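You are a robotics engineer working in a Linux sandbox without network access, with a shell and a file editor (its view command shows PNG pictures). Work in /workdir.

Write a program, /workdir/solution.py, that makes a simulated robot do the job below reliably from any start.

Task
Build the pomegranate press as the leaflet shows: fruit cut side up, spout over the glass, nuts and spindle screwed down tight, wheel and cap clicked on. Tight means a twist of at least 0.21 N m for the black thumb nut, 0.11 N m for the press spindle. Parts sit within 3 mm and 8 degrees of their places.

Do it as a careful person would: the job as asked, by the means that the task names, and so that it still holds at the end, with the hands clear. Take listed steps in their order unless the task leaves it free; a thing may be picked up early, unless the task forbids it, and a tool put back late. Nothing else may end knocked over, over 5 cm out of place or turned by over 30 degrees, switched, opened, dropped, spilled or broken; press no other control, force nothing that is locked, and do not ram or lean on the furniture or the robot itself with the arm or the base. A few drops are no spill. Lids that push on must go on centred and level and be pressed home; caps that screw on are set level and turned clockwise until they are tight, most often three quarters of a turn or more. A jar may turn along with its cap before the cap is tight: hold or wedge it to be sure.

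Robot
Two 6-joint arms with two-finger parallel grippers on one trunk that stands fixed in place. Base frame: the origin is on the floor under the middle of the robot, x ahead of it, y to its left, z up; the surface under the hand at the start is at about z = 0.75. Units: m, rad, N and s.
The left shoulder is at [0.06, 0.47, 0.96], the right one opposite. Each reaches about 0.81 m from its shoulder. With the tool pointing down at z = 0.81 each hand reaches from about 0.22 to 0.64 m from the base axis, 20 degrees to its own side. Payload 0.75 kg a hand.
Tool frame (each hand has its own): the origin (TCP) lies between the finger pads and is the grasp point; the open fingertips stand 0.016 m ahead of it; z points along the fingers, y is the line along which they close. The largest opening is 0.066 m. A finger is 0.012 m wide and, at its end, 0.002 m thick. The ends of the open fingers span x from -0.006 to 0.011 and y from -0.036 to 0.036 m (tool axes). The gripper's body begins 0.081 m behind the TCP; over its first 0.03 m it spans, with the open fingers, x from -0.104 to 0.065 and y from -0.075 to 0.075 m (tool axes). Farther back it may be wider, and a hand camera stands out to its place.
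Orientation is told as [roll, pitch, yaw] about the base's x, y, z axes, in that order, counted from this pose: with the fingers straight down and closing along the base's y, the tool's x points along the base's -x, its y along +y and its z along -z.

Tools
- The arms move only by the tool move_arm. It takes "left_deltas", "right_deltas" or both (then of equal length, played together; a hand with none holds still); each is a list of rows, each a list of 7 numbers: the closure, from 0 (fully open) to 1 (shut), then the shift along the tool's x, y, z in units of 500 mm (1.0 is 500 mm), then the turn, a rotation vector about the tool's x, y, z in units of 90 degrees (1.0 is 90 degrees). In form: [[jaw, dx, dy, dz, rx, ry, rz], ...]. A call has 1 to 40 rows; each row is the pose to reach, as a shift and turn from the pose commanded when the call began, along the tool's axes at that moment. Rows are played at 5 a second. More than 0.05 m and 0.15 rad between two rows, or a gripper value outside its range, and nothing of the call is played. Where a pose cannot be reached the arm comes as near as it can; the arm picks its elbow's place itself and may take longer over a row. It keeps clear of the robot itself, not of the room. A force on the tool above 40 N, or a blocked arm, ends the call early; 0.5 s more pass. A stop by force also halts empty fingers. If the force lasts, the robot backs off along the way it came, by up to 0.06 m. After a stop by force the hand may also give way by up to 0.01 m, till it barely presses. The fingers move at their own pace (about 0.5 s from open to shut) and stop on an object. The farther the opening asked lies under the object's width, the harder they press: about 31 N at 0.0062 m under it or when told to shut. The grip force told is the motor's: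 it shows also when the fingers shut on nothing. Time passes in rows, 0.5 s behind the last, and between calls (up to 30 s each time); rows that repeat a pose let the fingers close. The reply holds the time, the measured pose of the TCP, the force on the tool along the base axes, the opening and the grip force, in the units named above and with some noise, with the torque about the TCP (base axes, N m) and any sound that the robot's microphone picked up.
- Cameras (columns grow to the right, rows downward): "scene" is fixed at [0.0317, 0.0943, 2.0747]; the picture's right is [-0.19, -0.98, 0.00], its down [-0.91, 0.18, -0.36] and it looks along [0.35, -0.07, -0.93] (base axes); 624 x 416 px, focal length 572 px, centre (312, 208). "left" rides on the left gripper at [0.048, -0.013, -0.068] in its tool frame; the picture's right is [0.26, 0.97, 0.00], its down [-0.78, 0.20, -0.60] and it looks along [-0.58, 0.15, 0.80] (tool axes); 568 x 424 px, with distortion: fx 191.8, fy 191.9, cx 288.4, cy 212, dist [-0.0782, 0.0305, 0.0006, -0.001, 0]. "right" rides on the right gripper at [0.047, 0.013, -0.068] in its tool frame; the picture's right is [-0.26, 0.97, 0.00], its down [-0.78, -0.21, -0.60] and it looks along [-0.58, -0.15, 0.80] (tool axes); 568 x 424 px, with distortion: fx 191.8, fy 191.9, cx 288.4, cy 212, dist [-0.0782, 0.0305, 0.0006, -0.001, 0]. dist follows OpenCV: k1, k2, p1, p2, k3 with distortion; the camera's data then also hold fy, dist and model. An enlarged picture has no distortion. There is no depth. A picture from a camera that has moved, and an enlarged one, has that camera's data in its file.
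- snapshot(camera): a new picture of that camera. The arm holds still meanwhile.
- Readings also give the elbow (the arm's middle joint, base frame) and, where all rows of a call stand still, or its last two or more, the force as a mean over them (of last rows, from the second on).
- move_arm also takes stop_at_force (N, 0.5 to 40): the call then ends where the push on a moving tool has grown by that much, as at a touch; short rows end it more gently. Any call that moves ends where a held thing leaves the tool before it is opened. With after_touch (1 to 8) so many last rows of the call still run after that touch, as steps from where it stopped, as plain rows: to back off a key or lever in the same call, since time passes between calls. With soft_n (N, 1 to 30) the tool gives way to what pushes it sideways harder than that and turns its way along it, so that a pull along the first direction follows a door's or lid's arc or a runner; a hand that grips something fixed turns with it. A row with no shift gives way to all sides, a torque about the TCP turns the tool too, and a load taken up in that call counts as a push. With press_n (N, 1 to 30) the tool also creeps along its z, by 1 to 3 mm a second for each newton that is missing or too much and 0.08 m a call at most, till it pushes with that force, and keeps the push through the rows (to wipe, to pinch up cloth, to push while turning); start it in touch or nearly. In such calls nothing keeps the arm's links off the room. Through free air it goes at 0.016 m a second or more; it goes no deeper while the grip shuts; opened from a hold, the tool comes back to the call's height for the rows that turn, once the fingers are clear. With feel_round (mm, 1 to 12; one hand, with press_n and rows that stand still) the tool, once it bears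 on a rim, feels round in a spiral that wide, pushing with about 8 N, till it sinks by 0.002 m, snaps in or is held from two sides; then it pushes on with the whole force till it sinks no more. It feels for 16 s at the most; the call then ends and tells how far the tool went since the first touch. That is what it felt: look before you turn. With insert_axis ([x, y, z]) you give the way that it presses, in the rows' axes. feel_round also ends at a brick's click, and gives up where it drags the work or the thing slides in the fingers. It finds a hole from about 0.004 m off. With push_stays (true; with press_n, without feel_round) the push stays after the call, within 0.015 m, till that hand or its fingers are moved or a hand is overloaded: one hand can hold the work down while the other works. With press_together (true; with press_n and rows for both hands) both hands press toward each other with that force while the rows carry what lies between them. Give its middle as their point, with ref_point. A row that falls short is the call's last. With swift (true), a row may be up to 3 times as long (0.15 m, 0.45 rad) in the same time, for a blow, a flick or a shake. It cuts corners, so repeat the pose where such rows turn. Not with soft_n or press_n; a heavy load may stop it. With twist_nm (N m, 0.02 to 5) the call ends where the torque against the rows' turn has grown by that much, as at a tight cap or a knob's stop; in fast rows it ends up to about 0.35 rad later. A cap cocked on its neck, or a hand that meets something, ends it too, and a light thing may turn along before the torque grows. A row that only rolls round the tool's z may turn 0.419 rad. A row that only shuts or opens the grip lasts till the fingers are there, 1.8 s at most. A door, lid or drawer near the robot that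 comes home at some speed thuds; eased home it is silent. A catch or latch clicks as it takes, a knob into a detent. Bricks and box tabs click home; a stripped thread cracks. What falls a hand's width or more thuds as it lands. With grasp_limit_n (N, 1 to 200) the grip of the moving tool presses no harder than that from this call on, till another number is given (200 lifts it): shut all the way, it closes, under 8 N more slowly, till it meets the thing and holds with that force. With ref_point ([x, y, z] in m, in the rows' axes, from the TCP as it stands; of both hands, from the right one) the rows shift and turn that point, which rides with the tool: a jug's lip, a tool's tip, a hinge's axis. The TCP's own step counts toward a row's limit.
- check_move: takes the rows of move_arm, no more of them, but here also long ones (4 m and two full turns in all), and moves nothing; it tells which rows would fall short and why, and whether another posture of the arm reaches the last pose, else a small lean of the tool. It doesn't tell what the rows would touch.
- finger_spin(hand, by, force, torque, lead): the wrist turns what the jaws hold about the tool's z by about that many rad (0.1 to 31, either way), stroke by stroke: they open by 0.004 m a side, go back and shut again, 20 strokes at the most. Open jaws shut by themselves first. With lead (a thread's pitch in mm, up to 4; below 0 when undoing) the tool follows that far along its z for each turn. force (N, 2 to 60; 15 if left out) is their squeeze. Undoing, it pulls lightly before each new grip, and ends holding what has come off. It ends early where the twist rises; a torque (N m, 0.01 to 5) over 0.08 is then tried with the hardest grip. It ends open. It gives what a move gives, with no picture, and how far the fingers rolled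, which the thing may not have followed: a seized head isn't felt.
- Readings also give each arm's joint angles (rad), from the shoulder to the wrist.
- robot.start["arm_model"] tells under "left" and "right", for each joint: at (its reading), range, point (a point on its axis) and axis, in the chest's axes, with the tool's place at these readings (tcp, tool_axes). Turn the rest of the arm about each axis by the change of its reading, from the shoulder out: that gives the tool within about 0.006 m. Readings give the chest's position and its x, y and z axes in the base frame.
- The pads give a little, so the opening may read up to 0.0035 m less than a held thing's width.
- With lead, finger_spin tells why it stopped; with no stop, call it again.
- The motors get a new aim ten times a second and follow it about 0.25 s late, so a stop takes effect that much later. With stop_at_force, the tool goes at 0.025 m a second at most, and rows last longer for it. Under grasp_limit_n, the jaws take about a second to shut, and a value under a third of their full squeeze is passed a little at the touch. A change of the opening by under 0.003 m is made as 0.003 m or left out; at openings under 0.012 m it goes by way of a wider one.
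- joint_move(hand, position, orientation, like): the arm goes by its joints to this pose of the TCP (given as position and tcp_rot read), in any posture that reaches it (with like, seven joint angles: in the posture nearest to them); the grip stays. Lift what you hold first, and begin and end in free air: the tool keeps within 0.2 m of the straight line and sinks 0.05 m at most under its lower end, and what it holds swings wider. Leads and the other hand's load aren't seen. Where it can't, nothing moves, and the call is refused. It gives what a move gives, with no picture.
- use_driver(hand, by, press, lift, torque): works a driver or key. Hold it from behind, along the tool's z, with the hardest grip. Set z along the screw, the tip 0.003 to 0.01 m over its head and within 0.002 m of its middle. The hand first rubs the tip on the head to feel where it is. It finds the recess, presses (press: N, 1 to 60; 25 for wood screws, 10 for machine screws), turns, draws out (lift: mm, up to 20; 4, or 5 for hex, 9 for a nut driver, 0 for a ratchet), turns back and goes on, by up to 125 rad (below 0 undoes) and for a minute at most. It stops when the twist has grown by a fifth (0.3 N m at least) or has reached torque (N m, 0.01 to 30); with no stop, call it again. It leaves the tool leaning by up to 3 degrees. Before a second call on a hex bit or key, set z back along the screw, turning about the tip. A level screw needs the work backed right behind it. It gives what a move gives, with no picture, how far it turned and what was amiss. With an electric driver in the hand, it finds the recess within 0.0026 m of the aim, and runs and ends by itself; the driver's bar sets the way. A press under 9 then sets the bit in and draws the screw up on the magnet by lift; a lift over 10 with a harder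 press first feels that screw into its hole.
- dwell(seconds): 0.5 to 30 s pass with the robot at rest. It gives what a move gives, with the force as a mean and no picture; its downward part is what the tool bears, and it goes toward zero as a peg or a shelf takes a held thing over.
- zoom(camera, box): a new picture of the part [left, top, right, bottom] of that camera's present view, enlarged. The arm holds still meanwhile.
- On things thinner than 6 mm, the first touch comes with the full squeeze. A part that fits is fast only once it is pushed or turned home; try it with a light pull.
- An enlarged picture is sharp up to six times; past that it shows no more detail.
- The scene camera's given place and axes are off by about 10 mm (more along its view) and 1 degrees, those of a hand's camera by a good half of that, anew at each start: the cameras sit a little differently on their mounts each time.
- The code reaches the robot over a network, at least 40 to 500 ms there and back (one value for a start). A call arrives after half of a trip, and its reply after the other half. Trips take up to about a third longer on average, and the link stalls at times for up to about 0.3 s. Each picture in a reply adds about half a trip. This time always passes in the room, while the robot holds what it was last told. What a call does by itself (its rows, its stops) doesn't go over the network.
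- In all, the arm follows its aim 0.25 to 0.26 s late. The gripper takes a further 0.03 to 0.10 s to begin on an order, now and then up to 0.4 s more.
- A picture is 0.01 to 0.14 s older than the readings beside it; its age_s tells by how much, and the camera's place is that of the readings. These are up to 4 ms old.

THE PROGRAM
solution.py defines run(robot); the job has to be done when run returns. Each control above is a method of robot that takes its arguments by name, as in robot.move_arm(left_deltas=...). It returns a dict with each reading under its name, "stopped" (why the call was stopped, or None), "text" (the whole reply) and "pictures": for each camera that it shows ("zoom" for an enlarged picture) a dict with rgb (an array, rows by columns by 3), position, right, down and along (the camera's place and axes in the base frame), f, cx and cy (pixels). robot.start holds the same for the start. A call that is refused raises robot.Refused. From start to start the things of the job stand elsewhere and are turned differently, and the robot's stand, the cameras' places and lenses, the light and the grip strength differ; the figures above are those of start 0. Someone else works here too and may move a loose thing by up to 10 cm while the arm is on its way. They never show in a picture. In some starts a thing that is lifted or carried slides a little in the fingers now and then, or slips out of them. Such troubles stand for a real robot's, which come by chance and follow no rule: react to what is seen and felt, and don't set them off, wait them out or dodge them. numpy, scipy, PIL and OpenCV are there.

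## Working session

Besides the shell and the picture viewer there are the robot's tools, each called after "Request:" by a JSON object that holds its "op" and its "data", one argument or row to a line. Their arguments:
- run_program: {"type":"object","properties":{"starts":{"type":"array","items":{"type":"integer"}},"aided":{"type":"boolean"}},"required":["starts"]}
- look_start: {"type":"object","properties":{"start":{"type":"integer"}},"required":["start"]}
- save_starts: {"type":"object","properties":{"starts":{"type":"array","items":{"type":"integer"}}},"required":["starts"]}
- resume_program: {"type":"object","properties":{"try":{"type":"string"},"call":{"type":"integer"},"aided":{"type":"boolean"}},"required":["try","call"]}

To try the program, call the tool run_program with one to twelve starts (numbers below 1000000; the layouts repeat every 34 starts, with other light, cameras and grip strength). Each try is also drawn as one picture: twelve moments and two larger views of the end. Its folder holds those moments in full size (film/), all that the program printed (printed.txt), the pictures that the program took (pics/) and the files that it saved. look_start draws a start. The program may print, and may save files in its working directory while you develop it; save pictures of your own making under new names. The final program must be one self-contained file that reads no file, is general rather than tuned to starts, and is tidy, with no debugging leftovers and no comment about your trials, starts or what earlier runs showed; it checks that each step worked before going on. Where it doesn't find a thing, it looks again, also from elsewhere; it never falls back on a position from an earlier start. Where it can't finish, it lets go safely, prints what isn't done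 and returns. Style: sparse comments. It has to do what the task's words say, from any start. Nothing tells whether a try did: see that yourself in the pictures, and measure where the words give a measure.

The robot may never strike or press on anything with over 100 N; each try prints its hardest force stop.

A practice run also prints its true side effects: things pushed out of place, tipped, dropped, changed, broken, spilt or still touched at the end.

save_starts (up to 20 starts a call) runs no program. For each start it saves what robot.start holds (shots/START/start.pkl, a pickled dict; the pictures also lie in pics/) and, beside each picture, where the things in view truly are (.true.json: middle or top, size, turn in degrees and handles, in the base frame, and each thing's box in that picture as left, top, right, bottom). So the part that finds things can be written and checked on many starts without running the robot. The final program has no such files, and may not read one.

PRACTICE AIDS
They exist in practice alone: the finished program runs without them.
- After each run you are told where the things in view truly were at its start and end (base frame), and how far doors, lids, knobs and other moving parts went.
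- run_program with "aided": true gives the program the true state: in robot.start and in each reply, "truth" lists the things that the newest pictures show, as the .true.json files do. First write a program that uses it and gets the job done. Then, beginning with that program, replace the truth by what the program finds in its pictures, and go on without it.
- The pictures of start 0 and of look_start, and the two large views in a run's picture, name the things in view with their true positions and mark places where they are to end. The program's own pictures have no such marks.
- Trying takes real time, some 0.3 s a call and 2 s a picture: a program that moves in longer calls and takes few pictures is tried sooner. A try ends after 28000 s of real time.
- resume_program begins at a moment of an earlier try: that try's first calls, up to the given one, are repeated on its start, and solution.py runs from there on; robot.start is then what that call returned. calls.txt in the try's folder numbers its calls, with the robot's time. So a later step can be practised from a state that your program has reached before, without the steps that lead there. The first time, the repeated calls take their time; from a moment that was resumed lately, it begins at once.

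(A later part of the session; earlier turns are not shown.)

```bash
cd /workdir && cat src/i_skills.py
```

```text
# ---------------------------------------------------------------- taking and setting down

HOVER = 6 * MM
MIDDLE = np.array([0.4, 0.0])


def resting_poses(thing):
    """The ways in which a thing may be left on the table, at the origin."""
    kind = thing.kind
    upright = [frame((0, 0, TABLE), rz(yaw)) for yaw in np.arange(0, kind.symmetry or 0.1, 30 * DEG)]
    if thing.name != "spindle" and not (lies(thing.T) and (thing.name == "column" or thing.name == "glass" and not thing.holder)):
        return upright
    slope = math.asin(thing.T[2, 2]) if abs(thing.T[2, 2]) < 0.25 else 10 * DEG * (thing.name == "spindle")
    poses = [lying((0, 0, 0), yaw, slope, kind) for yaw in np.arange(8) * math.pi / 4]
    return [raised(T, TABLE - apply(T, kind.skin)[:, 2].min()) for T in poses] + upright * (thing.name not in RODS)


class Handler(Cell):
    """Takes things and sets them down."""

    def above(self, arm, T, height):
        """Joint readings over a pose of the tool, this high or as near to it as the arm comes."""
        best = q = arm.readings(T)
        if q is None:
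            raise Trouble("a pose is out of reach")
        for rise in (height / 2, height):
            leg = lifted(arm, q, T[2, 3] + rise)
            best = best if leg is None else leg[-1]
        return best

    def lookout(self, arm, T, height, thing):
        """Joint readings for a look at a thing: from over a pose of the tool where that shows it well."""
        for rise in height + np.arange(5) * 0.015 if not lies(thing.T) else ():
            q = self.above(arm, T, rise)
            if arm.covers(apply(inv(arm.tool(q)) @ thing.T, thing.kind.skin)).mean() > 0.95:
                return q
        return self.overlook(arm, thing, self.above(arm, T, height))

    def overlook(self, arm, thing, near):
        """Joint readings, not far from given ones, from which the hand's camera looks down on a thing."""
        marks, options = apply(thing.T, thing.kind.skin), []
        rays = [ry(-angle * DEG)[:, 2] for angle in (12, 40)]
        for azimuth, tilt, ray, far in itertools.product(np.arange(12) * math.tau / 12, TILTS[:13], rays, (0.14, 0.18, 0.24)):
            T = hand_pose(marks.mean(0), azimuth, tilt, arm.mount[:3, 3] * (1, 0, 1) + far * ray)
            q = arm.readings(T)
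            if q is not None and arm.covers(apply(inv(T), marks)).all():
                options.append((6 * T[2, :3] @ ray + 0.2 * norm(q - near) + 5 * far + 0.2 * strain(q), q))
        obstacles, others = self.obstacles(), self.blockers(arm, thing)[1:]
        for _, q in sorted(options, key=lambda option: option[0]):
            eye = arm.camera(q)[0][:3, 3]
            hidden = np.any([shape.hides(apply(inv(T), marks + 3 * MM * UP), apply(inv(T), eye)) for shape, T in others], 0)
            if clearance(arm, q, obstacles, arm.opening) > 0.02 and (thing.parent or hidden.mean() < 0.2):
                return q
        return near

    def come_to(self, arm, q):
        """Goes straight to joint readings where the tool hardly turns on the way, and else by a free way."""
        if norm(offset(arm.T, arm.tool(q))[3:]) < 0.2 and norm(offset(arm.T, arm.tool(q))[:2]) < 0.03:
            arm.line(arm.tool(q))
        else:
            self.travel(arm, q, gap=0.006)

    def find_close(self, arm, thing):
        """Measures a thing that is about to be taken; tells how far it is from where it was thought to be."""
        before = thing.T
        if lies(before):
            return self.find_lying_close(arm, thing)
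        turn = 3 if thing.kind.symmetry else 0.01
        lean = 0.3 if thing.parent is None else 1.5
        fit = self.sight(arm, thing, [5, 5, 1.5], [lean, lean, turn])
        if fit.score < 0.25:
            thing.lose()
        thing.T = fit.T if thing.parent else level(fit.T, fit.T[2, 3])
        return norm(offset(before, fit.T)[:2])

    def find_lying_close(self, arm, thing):
        kind, before = thing.kind, thing.T
        view = self.aim(arm, thing, 0.015)
        centre = [*apply(before, (0, 0, kind.at)), bearing(before), math.asin(before[2, 2])]
        if thing.name in RODS:
            fit = match_metal([(view, view.steeliness(2.5))], kind, centre, [5 * MM, 5 * MM, 1.5 * MM, 8 * DEG, 6 * DEG])
        else:
            yaws = centre[3] + math.pi * np.arange(1 if thing.name in REVERSIBLE else 2)
            fit = locate_fallen(view, self.blockers(arm, thing), kind, thing.middle, yaws)
        keep(view, [(kind.shape, fit.T)], thing.name)  #DBG
        log(f"  lying {thing.name} score {fit.score:.2f} tilt {tilt_of(fit.T) / DEG:.0f} {mmdeg(offset(before, fit.T))}")  #DBG
        if fit.score < 0.3:
            thing.lose()
        thing.T = fit.T
        return norm(apply(fit.T, (0, 0, kind.at)) - centre[:3])

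    def grasp(self, arm, thing, grip):
        """Looks closely at a thing and brings the open fingers round it."""
        if arm.jaw > 0:
            arm.set_jaw(FULL_OPENING)
        for _ in range(2):
            goal = thing.T @ grip_pose(thing.kind, *grip)
            over = thing.obstacles()[:, 7].max() - goal[2, 3] + 0.022
            self.travel(arm, self.lookout(arm, goal, over + 0.015 + 0.03 * max(lean_of(goal), 0), thing))
            if self.find_close(arm, thing) < 0.012:
                return self.reach_round(arm, thing, grip)
            if self.source(thing).price(arm, grip_pose(thing.kind, *grip)) == math.inf:
                break
        raise Trouble(f"the {thing.name} has shifted")

    def reach_round(self, arm, thing, grip):
        goal, aside = thing.T @ grip_pose(thing.kind, *grip), run_in(thing, thing.T)
        over, entry = thing.obstacles()[:, 7].max() - goal[2, 3] + 0.022, shifted(goal, aside)
        arm.set_jaw(thing.kind.ajar if thing.parent is self.base else thing.kind.open)
        self.come_to(arm, self.above(arm, entry, over - 0.002))
        if norm(arm.stray(entry, (0, 0, 0))[:2]) > 6 * MM and arm.readings(raised(entry, over - 0.008), arm.q) is not None:
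            arm.line(raised(entry, over - 0.008))
        arm.settle(raised(entry, arm.T[2, 3] - entry[2, 3]), within=1.0 * MM, slack=4 * MM, tries=3)
        if aside.any():
            arm.line(entry, 0.008)
        arm.line(raised(goal, 1.0 * MM), 0.008)
        arm.settle(goal, within=0.8 * MM, slack=1.2 * MM, tries=4)

    def close_on(self, arm, thing, grip):
        kind, play = thing.kind, (15 if grip[3] else 5) * MM
        arm.set_jaw(0, kind.force)
        if not max(kind.width - play, 0.4 * kind.width) < arm.opening < kind.width + play:
            self.release(arm, thing)
            raise Trouble(f"the fingers did not close on the {thing.name}")
        thing.mount(arm)
        thing.pose[1, 3] -= apply(thing.pose, rz(grip[0]) @ (0, grip[2] * kind.aside, kind.bulge if grip[3] else kind.at))[1]
        arm.held, arm.gripped, arm.as_taken = thing, arm.opening, thing.pose.copy()

    def pick(self, arm, thing, grip):
        log(f"pick {thing.name} {arm.side} az {grip[0] / DEG:.0f} tilt {grip[1] / DEG:.0f} {grip[2]}")  #DBG
        rise = self.rise_of(thing)
        self.grasp(arm, thing, grip)
        self.close_on(arm, thing, grip)
        self.lift(arm, raised(arm.T, rise))

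    def lift(self, arm, goal):
        """Goes up to a pose, and on till the readings show that it has got there."""
        arm.line(goal, 0.008)
        if goal[2, 3] - arm.T[2, 3] > 3 * MM:
            arm.settle(goal, within=3 * MM, slack=3 * MM, tries=3)

    def rise_of(self, thing):
        """How far a thing has to go straight up to come free."""
        if thing.parent is self.rack:
            return (0.045 if thing.name == "column" else 0.008) + HOVER
        return 0.012 if thing.parent is None else max(thing.seat.start()[2, 3] + thing.seat.rise - thing.pose[2, 3], 0) + HOVER

    def withdraw(self, arm, thing):
        height = thing.obstacles()[:, 7].max() + 0.022
        for T in (raised(arm.T, max(height - arm.T[2, 3], 0.005)), raised(arm.T, 0.012)):
            if arm.readings(T, arm.q) is not None:
                return arm.line(T, 0.012)

    def sight_held(self, arm, insist=True):
        thing = arm.held
        view = self.aim(arm, thing, 8 * MM)
        turn = [3, 3, 2.5] if thing.kind.aside else [1, 3, 1.5]
        fit = self.sight(arm, thing, [1.5, 0.5, 1.5], turn, view, arm.T @ frame((0, 0, 0.01)))
        if fit.score > 0.2:
            thing.T = fit.T
        elif insist:
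            raise Trouble(f"the {thing.name} does not sit in the fingers as it should")
        return view

    def put(self, arm, parent):
        thing, arm.held = arm.held, None
        thing.mount(parent)
        self.release(arm, thing)

    def release(self, arm, thing):
        arm.set_jaw(thing.kind.ajar)
        arm.relax()
        self.withdraw(arm, thing)
        arm.set_jaw(FULL_OPENING)

    def sink(self, arm, goal, depth, speed, **options):
        """Lowers the tool toward `depth` under the goal; tells how far above the goal it has stayed."""
        leg = arm.leg(arm.q, raised(goal, -depth))
        if leg is None:
            raise Trouble("the way down is out of reach")
        arm.follow([leg], speed, free=False, **options)
        log(f"  sink {mmdeg(-arm.stray(goal, (0, 0, 0.01)))}")  #DBG
        return arm.T[2, 3] - goal[2, 3]

    def set_down(self, arm, T, measure=True):
        """Stands the held thing on the table."""
        thing = arm.held
        self.travel(arm, self.above(arm, raised(T, 0.012) @ inv(thing.pose), 0.015))
        if measure and not lies(T):
            self.sight_held(arm, False)
        goal = T @ inv(thing.pose)
        arm.line(raised(goal, 5 * MM), 0.012)
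        self.sink(arm, goal, 3.5 * MM, 0.003)
        self.put(arm, None)
        thing.T = thing.T if lies(T) else level(thing.T)

    def spots(self, thing, near, avoid=None, count=10):
        """Free poses on the table for a thing, well apart, and as near to a point as may be."""
        step = 4 * MM
        grid = np.stack(np.meshgrid(np.arange(0.2, 0.7, step), np.arange(-0.5, 0.6, step), indexing="ij"), -1)
        points = np.c_[grid.reshape(-1, 2), np.full(grid[..., 0].size, TABLE)]
        others = self.obstacles(thing) if avoid is None else np.vstack([self.obstacles(thing), avoid])
        others[:, 6] = 0
        inland, bare = self.ground(points)
        room = np.float32(np.min([distances(points, others, False), inland + 0.004, bare + 0.014], 0).reshape(grid.shape[:2]))
        attitudes, found = resting_poses(thing), []
        for T in attitudes:
            footprint = np.zeros((81, 81), np.uint8)
            for skin in thing.kind.skins:
                cv2.fillConvexPoly(footprint, cv2.convexHull(np.int32(apply(T, skin)[:, 1::-1] / step + 40.5)), 1)
            free = cv2.erode(room, footprint, borderValue=0)
            price = np.where(free > 0.015, norm(grid - near[:2]) + 3 * np.maximum(0.04 - free, 0), np.inf)
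            for _ in range(max(count // len(attitudes), count // 3)):
                if price.min() < np.inf:
                    spot = grid[np.unravel_index(price.argmin(), price.shape)]
                    found.append(shifted(T, (*spot, 0)))
                    price[norm(grid - spot) < 0.045] = np.inf
        return found

    def stances(self, thing, T, rise, seat=False):
        return Stances(thing, T, rise, self.obstacles(thing), seat)

    def source(self, thing):
        return self.stances(thing, thing.T, self.rise_of(thing), thing.parent is self.base)

    def choose_top(self, thing):
        """Counts that end of a lying tube as its top at which it is the easier to take."""
        def effort(T):
            source = self.stances(thing, T, self.rise_of(thing))
            usable = [hold for hold in holds(thing, T) if abs(hold[0]) < 65 * DEG]
            return min([math.inf] + [price for hold in usable for arm in self.arms for price, _ in source.options(arm, hold)])

        thing.T = min(thing.T, thing.T @ frame((0, 0, thing.kind.top), rx(math.pi)), key=effort)

    def move_over(self, carry, thing, spot):
        self.pick(carry.arm, thing, carry.grip)
        self.set_down(carry.arm, spot @ frame(R=rz(carry.turn)))

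    def put_away(self, arm):
        """Leaves the held thing on a free spot; one that has rolled far in the fingers is left for the table to right."""
        thing = arm.held
        places = arm.T[:2, 3], MIDDLE - (0, 0.15 * arm.sign), MIDDLE - (0, 0.35 * arm.sign)
        for (measure, pose), near in itertools.product(((True, thing.pose), (False, arm.as_taken)), places):
            thing.pose, options = pose, []
            tips, obstacles = apply(inv(pose), finger_points(thing.kind.open)), self.obstacles()
            for spot, turn in itertools.product(self.spots(thing, near), np.arange(0, math.tau, thing.kind.symmetry or 15 * DEG)):
                spot = spot @ frame(R=rz(turn))
                gap = max(0.0, TABLE + 0.5 * MM - apply(spot, tips)[:, 2].min())
                if gap < 0.012:
                    price = Stances(thing, raised(spot, gap), 0.02, obstacles).price(arm, inv(pose))
                    options.append((price + gap / MM, raised(spot, gap)))
            price, spot = min(options, key=lambda option: option[0], default=(math.inf, None))
            if price < math.inf:
                return self.set_down(arm, spot, measure)
        raise Trouble(f"there is no place to put the {thing.name} down")

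    def let_go(self):
        """Gets both hands empty and up from the things."""
        for arm in self.arms:
            if arm.held is None and arm.jaw > 0:
                arm.set_jaw(min(arm.opening + 0.01, FULL_OPENING))
                arm.relax()
                arm.follow([lifted(arm, arm.q, max(1.0, arm.T[2, 3])) or [arm.q]])
                arm.set_jaw(FULL_OPENING)
        for arm in self.arms:
            if arm.held is not None:
                self.put_away(arm)
```

```bash
cd /workdir && cat src/c_models.py
```

```text
# ---------------------------------------------------------------- the things

def rounded_plate(x, y, z, fillet):
    levels = ((0, fillet), (0.3 * fillet, 0.3 * fillet), (fillet, 0))
    solids = [Hull([corner for a, b in levels for corner in itertools.product(
        (x[0] + a, x[1] - a), (y[0] + a, y[1] - a), (z[0] + b, z[1] - b))], sharp=False)]
    for (low, high), across, axis in ((x, y, 0), (y, x, 1)):
        profile = [(0, low + fillet), (fillet, low + fillet), (fillet, high - fillet), (0, high - fillet)]
        for side, level in itertools.product((across[0] + fillet, across[1] - fillet), (z[0] + fillet, z[1] - fillet)):
            at, R = ((0, side, level), ry(90 * DEG)) if axis == 0 else ((side, 0, level), rx(-90 * DEG))
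            solids.append(Lathe(profile, at, R, faint=range(4)))
    return solids


@functools.lru_cache(64)
def fingers(opening, pad=0.0):
    """Both fingers in the tool's frame; with a pad they are enlarged, to mask what they hide."""
    half, solids = opening / MM / 2, []
    for side in (-1, 1):
        tip = [(x, side * (half + y), 15.5 + pad) for x in (-1.6 - pad, 8.4 + pad) for y in (-pad, 1.8 + pad)]
        foot = [(x, side * (half + y), -40) for x in (-22 - pad, 18.9 + pad) for y in (5.5 - pad, 26.4 + pad)]
        solids.append(Hull(tip + foot))
        solids.append(box((-30, 27), (side * (half + 5), side * (half + 28)), (-62, -40), sharp=False))
    return Shape(*solids)


def finger_windows(opening):
    corners = ((2, 1.6, -1.8), (-11.8, 5.4, -40), (9.4, 5.4, -40))
    return [Hull([(x, side * (opening / MM / 2 + y + depth), z) for x, y, z in corners for depth in (0, 3)]) for side in (-1, 1)]


ROD_X, RING_Y = 72.1, -83.4
TAB = np.array([(x, y, z) for x, z in ((46.8, 72), (51.6, 72), (51.6, 79), (49.6, 79), (46.8, 76)) for y in (-6, 6)])
BASE = Shape(
    *rounded_plate((-94.9, 94.9), (-112.8, 55.4), (3.2, 15.8), 3.9),
    Lathe([(0, 15.8), (35.9, 15.8), (27.9, 23.9), (27.9, 66), (52, 66), (52, 72), (0, 72)]),
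    Lathe([(21.3, 15.8), (24.8, 15.8), (24.8, 19.9), (21.3, 19.9)], (0, RING_Y, 0)),
    *[Lathe([(0, 15.8), (3.9, 15.8), (3.9, 191), (2.8, 192.2), (0, 192.2)], (x, 0, 0)) for x in (-ROD_X, ROD_X)],
    *[Hull(TAB @ rz(a * DEG).T) for a in (45, 135, 225, 315)])
RACK = Shape(box((-99.7, 99.7), (-51.8, 51.8), (0, 9.8)),
             Lathe([(6.8, 10), (13, 10), (13, 33.4), (12.4, 34), (6.8, 34)], (55.3, 0.4, 0), faint=(0,)))
RACK_SEATS = {"washer": [(-60, -28, 18), (0, -28, 18)], "column": [(-75, 25.5, 10), (-20, 25.5, 10)]}
HOLDER = (55.3, 0.4, 10)


def post(radius, low, high, x=0.0, y=0.0, wall=0.0):
    """An obstacle is a row of: middle, half sizes, corner radius, wall (0 if solid), bottom and top."""
    return np.array([x, y, 0, 0, radius, wall, low, high]) * MM


def block(x, y, low, high):
    return np.array([np.mean(x), np.mean(y), (x[1] - x[0]) / 2, (y[1] - y[0]) / 2, 0, 0, low, high]) * MM


class Kind:
    """What a thing looks like, the room it takes and where it is gripped; lengths in mm.

    It is gripped `width` wide at the height `at`, on its axis or, by a wall, `aside` from it.
    `symmetry` is the turn after which it looks the same, 0 for a round thing; `marks` show how it is turned.
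    """

    def __init__(self, shape, room, width=0, at=0, aside=0, spare=9, force=200, symmetry=0, marks=()):
        self.shape, self.room, self.force, self.symmetry = shape, np.array(room), force, symmetry
        self.marks = np.reshape(marks, (-1, 3)) * MM
        self.width, self.at, self.aside = width * MM, at * MM, aside * MM
        self.open, self.ajar = min(width + 2 * spare, 66) * MM, min(width + (5 if width > 50 else 9), 66) * MM
        self.top, self.bulge = self.room[:, 7].max(), self.room[self.room[:, 4].argmax(), 6:].mean()
        self.radius = (norm(np.abs(self.room[:, :2]) + self.room[:, 2:4]) + self.room[:, 4]).max()
        ring = np.array([heading(a) for a in np.arange(12) * math.tau / 12])[:, :2]
        self.skins = []
        for x, y, hx, hy, r, _, low, high in self.room:
            plan = [(u, v) for u in np.linspace(-hx, hx, 2 + int(hx * 150)) for v in np.linspace(-hy, hy, 2 + int(hy * 150))]
            levels = np.linspace(low, high, 2 + int((high - low) * 60))
            self.skins.append(np.array([(x + u, y + v, z) for z in levels for u, v in (ring * r if r else plan)]))
        self.skin = np.vstack(self.skins)


def turned(profile, clear=False, **options):
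    return Shape(Lathe(profile, **options), clear=clear)


KINDS = {
    "base": Kind(BASE, [block((-95, 95), (-113, 56), 0, 16), post(52, 16, 72), post(25, 16, 20, y=RING_Y),
                        post(5, 16, 192, -ROD_X), post(5, 16, 192, ROD_X),
                        *[post(6, 72, 79, x, y) for x in (-35, 35) for y in (-35, 35)]], symmetry=math.tau),
    "rack": Kind(RACK, [block((-100, 100), (-52, 52), 0, 10), post(13, 10, 34, 55.3),
                        *[post(5, 10, 21, x, y) for x, y, _ in RACK_SEATS["washer"]],
                        *[post(4, 10, 50, x, y) for x, y, _ in RACK_SEATS["column"]]], symmetry=math.tau),
    "glass": Kind(turned([(0, 0), (20, 0), (19.85, 41.3), (19, 42), (18.2, 41.3), (17, 7.3), (0, 7.3)], clear=True),
                  [post(20, 0, 42)], 40, 31, force=15),
    "strainer": Kind(turned([(0, 0), (14, 0), (16.5, 12), (24.5, 12), (24.5, 15.3), (24.6, 21.4), (24, 22), (22, 22),
                             (21.4, 21.5), (21.4, 17), (16.7, 16), (16.2, 15.3), (15.6, 13.1), (13.1, 0.5), (0, 0.5)],
                            faint=(1, 2, 9), rough=(1,)),
                     [post(16.5, 0, 12), post(24.6, 12, 22)], 49, 18, force=20),
    "pan": Kind(Shape(Lathe([(0, 0), (45.5, 0), (46, 2.5), (46, 19.4), (45.5, 20), (43.6, 20), (43.1, 19.4), (43.1, 4),
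                             (4.1, 4), (4.1, 8.6), (2.4, 10.1), (0, 10.1)], faint=(1, 7)),
                      box((-7.85, -5.6), (-80, -45.5), (4.7, 12)), box((5.6, 7.85), (-80, -45.5), (4.7, 12)),
                      box((-7.85, 7.85), (-80, -45.5), (3.1, 4.7))),
                [post(46, 0, 4), post(46, 0, 20, wall=3), post(4, 4, 10), block((-8, 8), (-80, -46), 3, 12)],
                3, 12, aside=44.5, spare=7, symmetry=math.tau, marks=[(0, -60, 12), (0, -80, 8)]),
    "disc": Kind(turned([(5, 0), (29, 0.5), (29, 8.5), (28.5, 9), (5.5, 9), (5, 8.5)]), [post(29, 0, 9)], 58, 7.5),
    "fruit": Kind(turned([(0, 0), (14, 0), (21, 4.2), (25.8, 10.7), (28, 18), (28.25, 27), (0, 27)], faint=(1, 2, 3, 4)),
                  [post(22, 0, 8), post(28, 8, 27)], 56, 22, force=6),
    "basket": Kind(turned([(30.5, 0.3), (34, 0.4), (34, 49.4), (33.45, 50), (31, 50), (30.5, 49.4)]),
                   [post(34, 0, 50, wall=3.5)], 3.5, 44, aside=32.25, spare=7),
    "plate": Kind(turned([(0, 0), (29, 0.2), (29, 4.9), (28.1, 6), (9, 6), (9, 29.1), (8, 30), (0, 30)]),
                  [post(29, 0, 6), post(9, 6, 30)], 18, 20),
    "column": Kind(turned([(4.4, 0), (9.6, 0.5), (9.6, 139.3), (9, 140), (5.15, 140), (4.4, 139.2)], faint=(0,)),
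                   [post(9.5, 0, 140)], 19, 120),
    "crossbar": Kind(Shape(box((-88, 88), (-13.85, 13.85), (0.2, 13.8)),
                           *[Lathe([(0, 13.8), (4.6, 13.8), (4.6, 13.81), (0, 13.81)], (x, 0, 0), faint=(1,)) for x in (-ROD_X, ROD_X)],
                           Lathe([(6.45, 13.8), (13, 13.8), (13, 25.4), (12.4, 26), (7.05, 26), (6.45, 25.4)], faint=(0,))),
                     [block((-88, 88), (-14, 14), 0, 14), post(13, 14, 26)], 26, 21.5, symmetry=math.pi,
                     marks=[(-ROD_X - 8, 0, 14), (ROD_X + 8, 0, 14)]),
    "washer": Kind(turned([(4.55, 0), (12, 0.45), (12, 3.4), (11.5, 4), (5.1, 4), (4.55, 3.4)], faint=(0,)),
                   [post(12, 0, 4)], 24, 4.5, spare=6),
    "nut": Kind(turned([(4.3, 0), (9, 0), (9, 5.3), (16, 5.3), (16, 15.4), (15.4, 16), (4.9, 16), (4.3, 15.4)], faint=(0, 2)),
                [post(9, 0, 5), post(16.3, 5, 16)], 32, 11),
    "spindle": Kind(turned([(0, 0), (3.8, 0), (5.4, 3), (5.4, 38), (12.3, 38), (13, 38.7), (13, 53.3), (12.3, 54),
                            (3.95, 54), (3.95, 63.8), (2.8, 65), (0, 65)], faint=(2, 3, 4, 8)),
                    [post(6, 0, 38), post(13, 38, 54), post(4, 54, 65)], 26, 46),
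    "wheel": Kind(turned([(0, 0), (9, 0), (9, 5), (29.35, 5), (29.35, 12.9), (27.3, 15), (23.2, 15), (21.2, 13), (5, 13), (5, 18.8),
                          (4, 20), (0, 20)], faint=(1, 2)),
                  [post(9, 0, 5), post(29.4, 5, 15), post(5, 15, 20)], 58, 10.5),
    "cap": Kind(turned([(0, 0), (10.4, 0.3), (10.45, 11.9), (7.4, 15), (0, 15)]), [post(10.6, 0, 15)], 21, 8),
}
RODS, ROLLERS, REVERSIBLE = ("spindle", "column"), ("glass", "basket", "nut", "cap"), ("basket", "column")
LOADED_RACK = Shape(*RACK.solids, *[Lathe(KINDS[name].shape.solids[0].profile / MM, at, faint=(0,))
                                    for name, seats in RACK_SEATS.items() for at in seats])


class Thing:
    """A thing whose pose is kept in the room's frame or in that of its parent: another thing or an arm."""

    def __init__(self, name, T=None):
        self.name, self.kind, self.pose = name, KINDS[name], T
        self.parent = self.seat = self.lost_at = None
        self.mirages = []

    @property
    def T(self):
        return self.pose if self.parent is None else self.parent.T @ self.pose

    @T.setter
    def T(self, T):
        self.pose = T if self.parent is None else inv(self.parent.T) @ T

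    @property
    def middle(self):
        return apply(self.T, (0, 0, self.kind.top / 2))

    @property
    def holder(self):
        return None if self.parent is None or isinstance(self.parent, Thing) else self.parent

    def mount(self, parent, pose=None):
        T = self.T
        self.parent, self.pose = parent, pose
        if pose is None:
            self.T = T

    def askew(self):
        """By how much a thing that is not round is turned on its parent."""
        return math.remainder(yaw_of(self.pose), self.kind.symmetry) if self.kind.symmetry else 0.0

    def lose(self, why="is not where it was"):
        """Forgets the pose; a place where the thing only seemed to lie is not believed again."""
        self.lost_at = self.middle
        self.mirages = self.mirages + [self.middle] if self.parent is None else []
        self.pose = self.parent = None
        raise Trouble(f"the {self.name} {why}")

    def obstacles(self, T=None):
        """The thing's obstacle rows in the room, each followed by the cosine and sine of its turn."""
        T, rows = self.T if T is None else T, []
        for x, y, hx, hy, r, wall, low, high in self.kind.room:
            ends, yaw = apply(T, [(x, y, low), (x, y, high)]), yaw_of(T)
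            if tilt_of(T) > 8 * DEG:
                run = ends[1] - ends[0]
                girth = r + math.hypot(hx, hy)
                slope = girth * math.sin(tilt_of(T))
                hx, hy, r, wall, yaw = norm(run[:2]) / 2 + girth * abs(T[2, 2]), girth, 0, 0, math.atan2(run[1], run[0])
                ends[:, 2] = ends[:, 2].min() - slope, ends[:, 2].max() + slope
            rows.append([*ends.mean(0)[:2], hx, hy, r, wall, *ends[:, 2], math.cos(yaw), math.sin(yaw)])
        return np.array(rows)
```

```bash
cd /workdir && cat src/j2_fit.py && sed -n '/def locate_widely/,$p' src/d_vision.py
```

```text
# ---------------------------------------------------------------- fitting parts into their seats

FLOAT = 2.2 * MM


class Fitter(Mover):
    """Lowers parts into their seats on the press and checks how they sit."""

    def vantage(self, arm, T, near):
        """Joint readings over a pose of the tool that show the most of the press next to some obstacles; and those points."""
        shape, _ = self.assembly(self.base)
        eye = apply(inv(self.base.T), apply(T, arm.mount[:3, 3]) + 0.03 * UP)
        points = shape.edges(eye, 2 * MM)[0]
        gaps = np.maximum(distances(apply(self.base.T, points), near, False), 0)
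        keep = np.flatnonzero(gaps < gaps.min() + 0.06)
        keep = keep[~shape.hides(points[keep], eye)]
        points, weights = apply(self.base.T, points[keep]), np.exp((gaps[keep].min() - gaps[keep]) / 0.018)
        over = self.above(arm, T, 0)
        obstacles, options, steps = self.obstacles(), [(-1, over)], np.linspace(-0.044, 0.044, 5)
        for shift in itertools.product(steps, steps, (0.015, 0.04)):
            q = arm.readings(shifted(T, shift), over)
            if q is not None and all(clearance(arm, p, obstacles, arm.opening, arm.load()) > gap for p, gap in ((q, 0.01), ((q + over) / 2, 0.004))):
                local, lens = apply(inv(arm.tool(q)), points), arm.mount[:3, 3]
                hidden = fingers(arm.opening, 2).hides(local, lens) | Posed(arm.held.kind.shape, arm.held.pose).hides(local, lens)
                options.append((weights[arm.covers(local) & ~hidden].sum() / weights.sum() - 4 * norm(shift), q))
        worth, q = max(options, key=lambda option: option[0])
        log(f"  vantage {worth:.2f} {(arm.tool(q) - T)[:3, 3] * 1e3}")  #DBG
        return q, points[weights > 0.3]

    def fit_in(self, arm, seat, turn):
        """Lowers the held thing into its seat; where it stays on a rim, it measures anew and tries a little aside."""
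        thing = arm.held

        def tool(height):
            return shifted(self.base.T @ seat.start() @ frame(R=rz(turn)), UP * height + aside) @ inv(thing.pose)

        for attempt, radius in enumerate((0, 0, 0, 0.9, 0.9, 0.9)):
            aside = radius * MM * heading(2.1 * attempt)
            q, focus = self.vantage(arm, tool(seat.rise + HOVER), thing.obstacles(tool(seat.rise) @ thing.pose))
            self.travel(arm, q, gap=0.006 if attempt else 0.01)
            views = [self.sight_held(arm), arm.look(focus, 1.3)]
            self.sight_press(arm, views=views)
            for other in seat.tender if attempt else ():
                self.watch(arm, other, views[1])
                if not other.seat.is_filled():
                    raise Trouble(f"the {other.name} has been pushed aside")
            arm.line(arm.tool(self.above(arm, tool(seat.rise + HOVER), 0.011)), 0.012)
            arm.line(tool(seat.rise + HOVER), 0.012)
            self.sight_held(arm)
            arm.settle(tool(seat.rise + 1.5 * MM), thing.pose[:3, 3], rise=HOVER)
            probe(self, arm, "over")  #DBG
            if self.lower(arm, seat, tool):
                return
            probe(self, arm, "stuck")  #DBG
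            self.lift(arm, tool(seat.rise + HOVER + 4 * MM))
        raise Trouble(f"the {thing.name} does not go into its place")

    def watch(self, arm, thing, view):
        """Notices when a thing that lies free on the press has been pushed aside."""
        play = 1.5 if thing.seat.rise else 3
        fit = self.sight(arm, thing, [play, play, 0.4], [0.3, 0.3, 2 if thing.kind.symmetry else 0.01], view)
        if fit.score > 0.35 and fit.count > 40:
            thing.pose = level(inv(self.base.T) @ fit.T, thing.pose[2, 3])
        log(f"watched {thing.name} at {thing.pose[:3, 3] * 1e3} {truly(self, thing)}")  #DBG

    def lower(self, arm, seat, tool):
        """Takes the held thing from just over its seat down into it; tells whether it has got there."""
        rim = min(seat.rise, 7 * MM)
        entry, least = seat.rise - rim, max(0.62 * rim, 2.3 * MM)
        if rim and self.sink(arm, tool(entry), 0 if entry else 2 * MM, 0.003) > least:
            if seat.tender:
                self.sink(arm, tool(entry), 2 * MM, 0.003)
            else:
                self.press(arm, 3, feel_round=3)
            if arm.T[2, 3] - tool(entry)[2, 3] > least or not seat.tender and self.has_keeled(arm):
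                return False
        for height in np.arange(0.011, entry - 4 * MM, 8 * MM)[::-1] if seat.tender else ():
            self.sink(arm, tool(height + 1.5 * MM), 0, 0.003)
            arm.settle(tool(height), arm.held.pose[:3, 3], tries=3)
        end, within = (FLOAT, 2.8 * MM) if seat.loose else (0, np.clip(seat.rise / 3, 3 * MM, 7.5 * MM))
        if entry and not self.slide_down(arm, tool(end), within):
            return False
        if seat.loose:
            self.float_to(arm, tool(0), arm.held.pose[:3, 3])
        return True

    def has_keeled(self, arm):
        """Tells whether the held thing has turned in the fingers instead of going in."""
        fit = self.sight(arm, arm.held, [1, 0.5, 1], [1, 3, 1], pivot=arm.T @ frame((0, 0, 0.01)))
        return fit.score < 0.2 or tilt_of(fit.T) > 15 * DEG

    def float_to(self, arm, goal, point):
        """Shifts the held thing just clear of what it is to rest on, so as not to drag that along."""
        if arm.T[2, 3] < goal[2, 3] + FLOAT / 2:
            arm.settle(raised(arm.T, goal[2, 3] + FLOAT - arm.T[2, 3]), point, within=2 * MM, slack=FLOAT / 2, tries=3)
        arm.settle(raised(goal, FLOAT), point, slack=FLOAT / 2, tries=7)

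    def slide_down(self, arm, goal, within):
        """Goes on down as long as it gets anywhere, since a stop by force may be only the joints' friction."""
        height, depth = arm.T[2, 3] - goal[2, 3], 1.5 * MM
        while height > 2 * MM:
            before, height = height, self.sink(arm, goal, depth, 0.006, stop_at_force=22)
            if height < within or before - height < 2 * MM or depth > 4 * MM:
                return height < within
            depth += 0 if arm.reply["stopped"] else 4 * MM
        return True

    def press(self, arm, force, **options):
        rows, down = [[arm.jaw, 0, 0, 0, 0, 0, 0]] * 12, [float(v) for v in -UP @ arm.T[:3, :3]]
        arm.took(self.robot.move_arm(**{arm.side + "_deltas": rows}, press_n=force, insert_axis=down, **options))
        log(f"  press {force} at {(inv(self.base.T) @ arm.T)[:3, 3] * 1e3} {arm.force} {said(arm.reply)[:170]}")  #DBG

    def push_home(self, thing):
        """Presses on a thing's top with the shut fingertips, harder each time, till it snaps in."""
        stances, options = self.stances(thing, thing.T, 0.012, True), []
        for arm, tilt, azimuth in itertools.product(self.arms, TILTS[:7], azimuths(thing, 1)):
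            tip = np.array([3.4 + 5 * np.sign(tilt), 0, 15.5]) * MM
            pose = hand_pose((0, 0, thing.kind.top), azimuth, tilt, tip)
            options.append((stances.price(arm, pose) + 2 * abs(tilt), arm, pose, tip))
        price, arm, pose, tip = min(options, key=lambda option: option[0])
        if price == math.inf:
            raise Trouble(f"no hand can press on the {thing.name}")
        self.travel(arm, self.lookout(arm, thing.T @ pose, 0.03, thing))
        self.find_close(arm, thing)
        arm.set_jaw(0, 200)
        goal, arm.clicked = level(thing.T, thing.T[2, 3]) @ pose, False
        arm.line(arm.tool(self.above(arm, goal, 0.014)), 0.012)
        arm.line(raised(goal, HOVER), 0.012)
        arm.settle(raised(goal, 1.0 * MM), tip, rise=HOVER)
        for force in (10, 16, 22, 28):
            if not arm.clicked and norm(arm.stray(goal, tip)[:2]) < 3.5 * MM:
                self.press(arm, force)
        self.lift(arm, raised(goal, 0.012))
        arm.set_jaw(FULL_OPENING)
        return arm

    def inspect(self, arm, thing, wanted):
        """Measures a thing that has been let go on the press; tells how much higher than wanted it sits."""
        self.come_to(arm, self.lookout(arm, arm.T, 0.025, thing))
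        thing.pose = level(frame(wanted[:3, 3], thing.pose[:3, :3]), wanted[2, 3])
        view, turn = self.aim(arm, thing, 8 * MM), 3 if thing.kind.symmetry else 0.01
        others = [t for t in self.assembly(self.base, [thing])[1] if {t.name, thing.name} <= UNFASTENED]
        self.sight_press(arm, views=[view], skip=[thing, *others])
        fit = self.sight(arm, thing, [2, 2, 2], [1.5, 1.5, turn], view)
        if fit.score < 0.2:
            raise Trouble(f"the {thing.name} is not seen in its place")
        thing.T = fit.T
        excess = thing.pose[2, 3] - wanted[2, 3] if tilt_of(thing.pose) < 5 * DEG else math.inf
        log(f"seen {thing.name} {mmdeg(offset(wanted, thing.pose))[:3]} tilt {tilt_of(thing.pose) / DEG:.1f}")  #DBG
        if abs(excess) < thing.seat.slack:
            thing.pose = level(thing.pose, wanted[2, 3])
            thing.T = self.sight(arm, thing, [1.5, 1.5, 0.3], [0.2, 0.2, turn], view).T
            thing.pose = level(thing.pose, wanted[2, 3])
        log(f"seated {thing.name} {excess * 1e3:.1f} yaw {thing.askew() / DEG:.1f} at {thing.pose[:3, 3] * 1e3} {truly(self, thing)}")  #DBG
        for other in others:
            if other in thing.seat.herded or other.name in ("strainer", "pan"):
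                self.watch(arm, other, view if other in thing.seat.herded else None)
        return excess

    def centre(self, arm, thing, grip):
        """Shifts and turns a thing that has play in its seat till it is in the middle; tells whether it sits well.

        It first herds what lies loose within or round it back to the middle.
        """
        seat = thing.seat
        for _ in range(3):
            gap = seat.pose()[:2, 3] - thing.pose[:2, 3]
            strays = [other.pose[:2, 3] for other in seat.herded if norm(other.pose[:2, 3]) > 1.7 * MM]
            centred = norm(gap) < 1.3 * MM and norm(thing.pose[:2, 3] - seat.at[:2]) < 1.8 * MM
            if (centred or not seat.loose) and abs(thing.askew()) < 3 * DEG and not strays:
                break
            goal = self.base.T @ nudged(thing.pose, np.r_[gap, 0, 0, 0, -thing.askew()])
            detours = [self.base.T @ frame((*(-2 * MM * unit(stray)), seat.at[2]), thing.pose[:3, :3]) for stray in strays]
            self.reach_round(arm, thing, grip)
            self.close_on(arm, thing, grip)
            for T in detours + [goal]:
                self.float_to(arm, T @ inv(thing.pose), thing.pose[:3, 3] if seat.loose else (0, 0, 0.01))
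            self.put(arm, self.base)
            if abs(self.inspect(arm, thing, seat.start())) > seat.slack:
                return False
        straight = abs(thing.askew()) < min(4 + seat.setbacks, 7) * DEG
        return straight and norm(thing.pose[:2, 3] - seat.at[:2]) < (2.6 if seat.loose else 3.5) * MM
def locate_widely(view, blockers, shape, prior, doubt, levels=2):
    """Like locate, but also tries what is found in coarser pictures."""
    fits = [locate([(view, blockers)], shape, prior, doubt, 8)]
    if levels:
        rough = locate_widely(view.halved(), blockers, shape, prior, doubt, levels - 1).T
        starts = [rough] + guesses(view, blockers, shape, rough, doubt / 4, 4)
        fits += [refine([(view, blockers)], shape, prior, doubt, T) for T in starts]
    return max(fits, key=lambda fit: fit.merit)


def lying(point, yaw, slope, kind):
    """The pose of a long thing whose grip is at the point, its top end toward yaw and raised by the slope."""
    return frame(point, rz(yaw) @ ry(math.pi / 2 - slope)) @ frame((0, 0, -kind.at))


def locate_fallen(view, blockers, kind, point, yaws):
    """Finds a round thing that lies on its side near a point, its top end toward one of these yaws."""
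    middle, fits = np.r_[point[:2], TABLE + kind.radius], []
    for yaw in yaws:
        T = lying(middle, yaw, 0, kind) @ frame((0, 0, kind.at - kind.top / 2))
        fits.append(locate([(view, blockers)], kind.shape, T, lever(middle, T[:3, 3]) @ spread([5, 5, 1.5], [0.2, 0.2, 8])))
    return max(fits, key=lambda fit: fit.score)


def match_metal(sights, kind, centre, sigma, rounds=9):
    """Lays a turned metal thing's silhouette on images of steeliness. Its place is: grip point, yaw and slope."""
    inner, outer = [], []
    for *_, radius, _, low, high in kind.room:
        for z in np.arange(low + MM, high, 2 * MM):
            inner += [(z, u * (radius - 2 * MM)) for u in np.linspace(-1, 1, int(radius / MM / 2.5) + 1)]
            outer += [(z, side * (radius + 1.5 * MM)) for side in (-1, 1)]
        outer += [(z, side * (radius - 4 * MM)) for z in (low - 2.5 * MM, high + 2.5 * MM) for side in (-1, 1)] * 2
    along, across = np.array(inner + outer).T - [[kind.at], [0]]
    weights = np.r_[np.full(len(inner), 0.5 / len(inner)), np.full(len(outer), -0.5 / len(outer))]
    random, mean, cover = np.random.default_rng(0), np.array(centre, float), np.diag(np.square(sigma))
    for _ in range(rounds):
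        trials = random.multivariate_normal(mean, cover, 1500)
        yaw, slope = trials[:, 3:].T
        axis = np.c_[np.cos(yaw) * np.cos(slope), np.sin(yaw) * np.cos(slope), np.sin(slope)]
        scores = 0
        for view, image in sights:
            side = unit(np.cross(axis, trials[:, :3] - view.eye))
            pixels = view.pixels(trials[:, None, :3] + along[:, None] * axis[:, None] + across[:, None] * side[:, None])
            scores = scores + cv2.remap(image, np.float32(pixels), None, cv2.INTER_LINEAR) @ weights / len(sights)
        best = np.argsort(0.004 * np.square((trials - centre) / sigma).sum(1) - scores)[:40]
        if np.ptp(trials[best, 3]) > 2:
            best = best[abs(wrap(trials[best, 3] - trials[best[0], 3])) < 0.6]
            trials[best, 3] = trials[best[0], 3] + wrap(trials[best, 3] - trials[best[0], 3])
        mean = trials[best].mean(0)
        scatter = trials[best] - mean
        cover = 1.5 * scatter.T @ scatter / len(best) + 0.05 * cover
    return Fit(lying(mean[:3], *mean[3:], kind), float(scores[best[0]]))
```

```bash
cd /workdir && cat src/j1_drag.py && cat build.py && ./S 054
```

```text
# ---------------------------------------------------------------- pulling the base within reach

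ROD_GRIP = np.array([3, 0, 0]) * MM


def backed_off(G):
    """A pose of the tool on a rod, drawn back along the fingers till they are clear of it."""
    return G @ frame((0, 0, -min(0.038 / max(norm(G[:2, 2]), 0.01), (0.22 - G[2, 3]) / -G[2, 2])))


def between(A, B, share):
    return nudged(A, offset(A, B) * share)


class Mover(Handler):
    """Clears the way and slides the base to where a hand can stand upright over its screws."""

    def loose_parts(self):
        return [t for t in self.things if t.name in PARTS and t.T is not None and t.parent is None]

    def headroom(self, T):
        """How much reach is to spare for turning the spindle and both nuts with an upright hand."""
        spare = []
        for x, height in ((0, 0.252), (-ROD_X * MM, 0.225), (ROD_X * MM, 0.225)):
            wrist = apply(T, (x, 0, height + TOOL_LENGTH))
            spare.append(max(0.599 - norm(wrist - arm.shoulder) for arm in self.arms))
        return min(spare)

    def sweep(self, goal):
        rows = np.array([self.base.obstacles(between(self.base.T, goal, s))[0] for s in np.linspace(0, 1, 12)])
        rows[:, 6:8] = 0, 2
        return rows

    def in_the_way(self, goal, margin=0.012):
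        """The things that the base would come close to; it may leave from beside one."""
        rows, found = self.sweep(goal), []
        for thing in self.things:
            if thing is not self.base and thing.parent is None and thing.T is not None:
                skin = apply(thing.T, thing.kind.skin)
                if distances(skin, rows, floor=False).min() < margin:
                    gaps = np.array([distances(skin, row[None], floor=False).min() for row in rows])
                    least = max(gaps[0], 0) - 1 * MM + 0.15 * norm(rows[:, :2] - rows[0, :2])
                    found += [thing] if (gaps < np.minimum(least, margin))[1:].any() else []
        return found

    def press_before(self, thing, T):
        """The obstacles of the press at this pose when a part's turn comes; the tall ones with a margin."""
        earlier = seats()[:PARTS.index(thing.name) + PARTS.count(thing.name) - 1]
        rows = np.vstack([self.base.obstacles(T)] + [Thing(seat.name, T @ seat.pose()).obstacles() for seat in earlier])
        rows[rows[:, 7] > TABLE + 0.1, 4] += 7 * MM
        return rows

    def shut_in(self, T, worse=1.5):
        """The parts that the press, built at this pose, would make so much harder to take."""
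        def effort(thing, *press):
            source, best = Stances(thing, thing.T, self.rise_of(thing), np.vstack([self.clutter, self.rack.obstacles(), *press])), 10
            for hold, arm in itertools.product(holds(thing, thing.T), self.arms):
                if best > 2:
                    best = min([best] + [price for price, _ in source.options(arm, hold)])
            return best

        moved = self.in_the_way(T)
        efforts = {t: effort(t, self.press_before(t, T)) for t in self.loose_parts() if t not in moved}
        return [t for t, price in efforts.items() if price > worse and price > effort(t) + worse]

    def choose_stand(self):
        """Where the press is to be built, and the parts that it would shut in there."""
        options, now, tried = [], yaw_of(self.base.T), []
        for x, y in itertools.product(np.arange(0.33, 0.52, 0.008), np.arange(-0.2, 0.28, 0.008)):
            T = frame((x, y, TABLE), rz(now - math.remainder(now, math.pi / 2)))
            spare = self.headroom(T)
            if spare > 2 * MM and self.ground(apply(T, self.base.kind.skins[0]))[0].min() > 3 * MM:
                moved = self.in_the_way(T)
                if self.rack not in moved:
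                    options.append((len(moved) + 25 * abs(y) + 8 * x + 3 * math.exp(-spare / 0.004), T))
        for price, T in sorted(options, key=lambda option: option[0]):
            if all(norm(offset(T, other)) > 0.025 and price < total for total, other, _ in tried):
                parts = self.shut_in(T)
                tried.append((price + 2 * len(parts), T, parts))
        if not tried:
            raise Trouble("there is no room for the base within reach")
        return min(tried, key=lambda option: option[0])[1:]

    def put_aside(self, thing, stand, zone=None):
        """Takes a thing out of a zone, to where the press on its stand leaves it in reach; tells whether it found a place."""
        source, options = self.source(thing), []
        obstacles = np.vstack([self.obstacles(thing), self.press_before(thing, stand)])
        for spot in self.spots(thing, thing.T[:3, 3], zone):
            ways = carries(self.arms, source, Stances(thing, spot, 0.02, obstacles))
            options += [(way.price + 6 * norm(spot[:2, 3] - thing.T[:2, 3]), way, spot) for way in ways[:1]]
        if options:
            _, way, spot = min(options, key=lambda option: option[0])
            self.move_over(way, thing, spot)
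        return bool(options)

    def clear_round(self, thing):
        """Takes away the nearest of the loose parts that crowd a thing; tells whether there was one."""
        zone = np.array([[*thing.T[:2, 3], 0, 0, thing.kind.radius + 0.05, 0, 0, 2, 1, 0]])
        gaps = {t: distances(apply(t.T, t.kind.skin), zone, False).min() for t in self.loose_parts() if t is not thing}
        return any(self.put_aside(t, self.base.T, zone) for t in sorted(gaps, key=gaps.get) if gaps[t] < 0)

    def fetch_forward(self):
        """Takes out a part that the growing press is about to wall in; tells whether there was one."""
        return any(self.put_aside(thing, self.base.T) for thing in self.shut_in(self.base.T, 4.5))

    def rod_grips(self, arm, x, goal):
        """Poses of the tool on a rod, in the base's frame, with the jaws closing along the pull."""
        poses, others, options = [between(self.base.T, goal, s) for s in (0, 0.33, 0.67, 1)], self.obstacles(self.base), []
        pull = unit(apply(goal, (x, 0, 0)) - apply(self.base.T, (x, 0, 0))) @ poses[1][:3, :3]
        for height, ahead, tilt, azimuth in itertools.product((0.1, 0.125, 0.15, 0.165), (0, 7 * MM), TILTS, np.arange(24) * math.tau / 24):
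            G, price, q = hand_pose((x, 0, height), azimuth, tilt, ROD_GRIP + ahead * UP), 0, None
            askew = 1 - (G[:3, 1] @ pull) ** 2
            stations = [(T, G) for T in poses] + [(T, backed_off(G)) for T in (poses[0], goal)]
            for T, pose in stations if askew < 0.6 else ():
                q = arm.readings(T @ pose, q)
                gap = 0 if q is None else clearance(arm, q, np.vstack([others, self.base.obstacles(T)]), 0.036)
                if gap < 6 * MM:
                    break
                price = max(price, strain(q) + 4 * math.exp(-gap / 0.008))
                if T is goal and pose is not G:
                    options.append((price + 25 * height + 150 * ahead + 0.3 * abs(tilt) + 8 * askew, G))
        return sorted(options, key=lambda option: option[0])[:70]

    def plan_drag(self, stand):
        """A pose on the way to the stand, as far as may be, and the grips by which the base gets there."""
        def apart(A, B):
            a, b = (apply(G, HAND_BALLS[:, :3]) for G in (A, B))
            return (norm(a[:, None] - b) - HAND_BALLS[:, 3:] - HAND_BALLS[:, 3]).min() > 0.012

        for share in (1, 0.6, 0.3):
            goal = between(self.base.T, stand, share)
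            grips = [[self.rod_grips(arm, arm.sign * x * MM, goal) for arm in self.arms] for x in (-ROD_X, ROD_X)]
            pairs = [(p + r, A, B) for both in grips for (p, A), (r, B) in itertools.product(*both) if apart(A, B)]
            if pairs:
                return goal, dict(zip(self.arms, min(pairs, key=lambda pair: pair[0])[1:]))
        raise Trouble("the hands cannot reach the rods of the base")

    def drag(self, goal, grips):
        log("drag", [(round(G[2, 3], 2), round(tilt_of(G @ frame(R=DOWN)) / DEG), round(abs(G[1, 1]), 2)) for G in grips.values()])  #DBG
        for arm, G in grips.items():
            self.travel(arm, self.above(arm, self.base.T @ backed_off(G), 0), alone=arm is self.arms[0])
            self.sight_press(arm, 5, 2)
            arm.set_jaw(0.036)
            arm.line(self.base.T @ backed_off(G))
            arm.line(self.base.T @ G)
            arm.settle(self.base.T @ G, within=1 * MM, slack=2 * MM, tries=3)
        for arm in self.arms:
            arm.set_jaw(0, 200)
        if all(3 * MM < arm.opening < 11 * MM for arm in self.arms):
            self.haul(goal)
        for arm in self.arms:
            arm.set_jaw(0.036)
            arm.relax()
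        for arm, G in grips.items():
            arm.line(arm.T @ inv(G) @ backed_off(G))
            arm.set_jaw(FULL_OPENING)
        self.park(self.arms[1])
        self.sight_press(self.arms[0], 8, 5)

    def haul(self, goal):
        """Moves both hands with the base in short pulls, leading each by what it trails, and reckons its pose from theirs."""
        start, aims, leads = self.base.T, [arm.T for arm in self.arms], np.zeros((2, 3))
        holds, way = [inv(start) @ T for T in aims], offset(start, goal)
        pulls = int(max(norm(way[:3]) / 0.025, norm(way[3:]) / 0.1)) + 1
        for share in np.r_[1:pulls + 1, pulls] / pulls:
            wanted = [between(start, goal, share) @ hold for hold in holds]
            origins, aims = aims, [shifted(T, lead) for T, lead in zip(wanted, leads)]
            paths = [[arm.readings(between(A, B, s), arm.q) for s in np.r_[1:7, 6] / 6] for arm, A, B in zip(self.arms, origins, aims)]
            if any(q is None for path in paths for q in path):
                return
            orders = [arm.rows(path) for arm, path in zip(self.arms, paths)]
            reply = self.robot.move_arm(left_deltas=orders[0][0], right_deltas=orders[1][0])
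            for arm, (_, aim), T, lead in zip(self.arms, orders, wanted, leads):
                arm.took(reply, aim)
                lead[:2] = np.clip(lead[:2] + 0.8 * (T - arm.T)[:2, 3], -0.02, 0.02)
            a, c, b, d = (apply(T, ROD_GRIP) for T in holds + [arm.T for arm in self.arms])
            turn = math.atan2((d - b)[1], (d - b)[0]) - math.atan2((c - a)[1], (c - a)[0])
            self.base.T = level(frame((b + d) / 2, rz(turn)) @ frame(-(a + c) / 2))
            log(f"  hauled {mmdeg(offset(between(start, goal, share), self.base.T))} leads {leads[:, :2].ravel() * 1e3} apart {norm((d - b)[:2]) * 1e3:.1f}")  #DBG
            if reply["stopped"]:
                return

    def bring_base_nearer(self):
        """Clears one thing away or, once the way is free, slides the base; tells whether that has gone all the way."""
        stand, shut_in = self.choose_stand()
        blocking = self.in_the_way(stand)
        log(f"stand {stand[:2, 3] * 1e3} way {[t.name for t in blocking]} shut {[t.name for t in shut_in]}")  #DBG
        if any(self.put_aside(thing, stand, self.sweep(stand)) for thing in blocking + shut_in):
            return False
        if blocking:
            raise Trouble(f"there is no place to put the {blocking[0].name} aside")
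        self.drag(*self.plan_drag(stand))
        return norm(offset(self.base.T, stand)[:2]) < 0.02
"""build.py [extra.py ...]: development build; build.py final: the clean program."""
import glob,sys,re
final=sys.argv[1:]==['final']
text=''.join(open(f).read() for f in sorted(glob.glob('/workdir/src/*.py')))
if final:
    text=''.join(l for l in text.splitlines(True) if not l.rstrip().endswith('#DBG'))
else:
    text+='\n\n'+open('/workdir/debug.py').read()+''.join('\n\n'+open(f).read() for f in sys.argv[1:])
compile(text,'solution.py','exec')
open('/workdir/solution.py','w').write(text)
print(len(text.splitlines()),'lines')
== 054_start114 FINISHED []  1392 cpu 252 next None felt 4 tries 19
   after 204 (glass): the glass has left the fingers
   after 942 (nut): the nut is not where it was
== 054_start115 FINISHED []  1717 cpu 317 next None felt 2 tries 18
   after 76 (glass): the strainer is not where it was
   after 547 (basket): the basket does not sit right
   after 1397 (spindle): the fingers did not close on the spindle
== 054_start116 FINISHED []  1252 cpu 239 next None felt 4 tries 18
   after 470 (plate): the plate is not where it was
== 054_start117 FINISHED []  1804 cpu 335 next None felt 2 tries 25
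   after 520 (basket): the basket does not sit right
   after 639 (basket): the fruit has been pushed aside
   after 778 (basket): the basket has left the fingers
== 054_start118 FINISHED []  1392 cpu 247 next None felt 5 tries 21
   after 137 (glass): the glass has left the fingers
   after 274 (strainer): the strainer is not where it was
   after 365 (pan): the pan has left the fingers
   after 542 (basket): the basket has left the fingers
== 054_start119 FINISHED []  1185 cpu 246 next None felt 7 tries 19
   after 502 (crossbar): the fingers did not close on the crossbar
   after 873 (spindle): the spindle has left the fingers
   after 919 (spindle): a pose is out of reach
== 054_start120 FINISHED ['strainer', 'pan', 'disc', 'fruit', 'basket', 'plate', 'column', 'column', 'crossbar', 'washer', 'washer', 'nut', 'nut', 'spindle', 'wheel', 'cap']  400 cpu 212 next strainer felt 0 tries 1
   after 79 (glass): the strainer is not where it was
   after 88 (glass): the strainer has left the fingers
   after 189 (strainer): the strainer is not to be seen
   after 219 (strainer): the strainer is not to be seen
   after 248 (strainer): the strainer is not to be seen
   after 277 (strainer): the strainer is not to be seen
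   after 309 (strainer): the strainer is not to be seen
   after 338 (strainer): the strainer is not to be seen
   after 369 (strainer): the strainer is not to be seen
== 054_start121 FINISHED []  1358 cpu 269 next None felt 3 tries 17
   after 457 (basket): the basket has left the fingers
== 054_start122 FINISHED []  1400 cpu 267 next None felt 2 tries 17
   after 255 (strainer): the strainer is not where it was
== 054_start123 FINISHED []  1599 cpu 269 next None felt 7 tries 23
   after 393 (basket): the basket does not sit right
   after 1470 (wheel): the wheel has not clicked on
```

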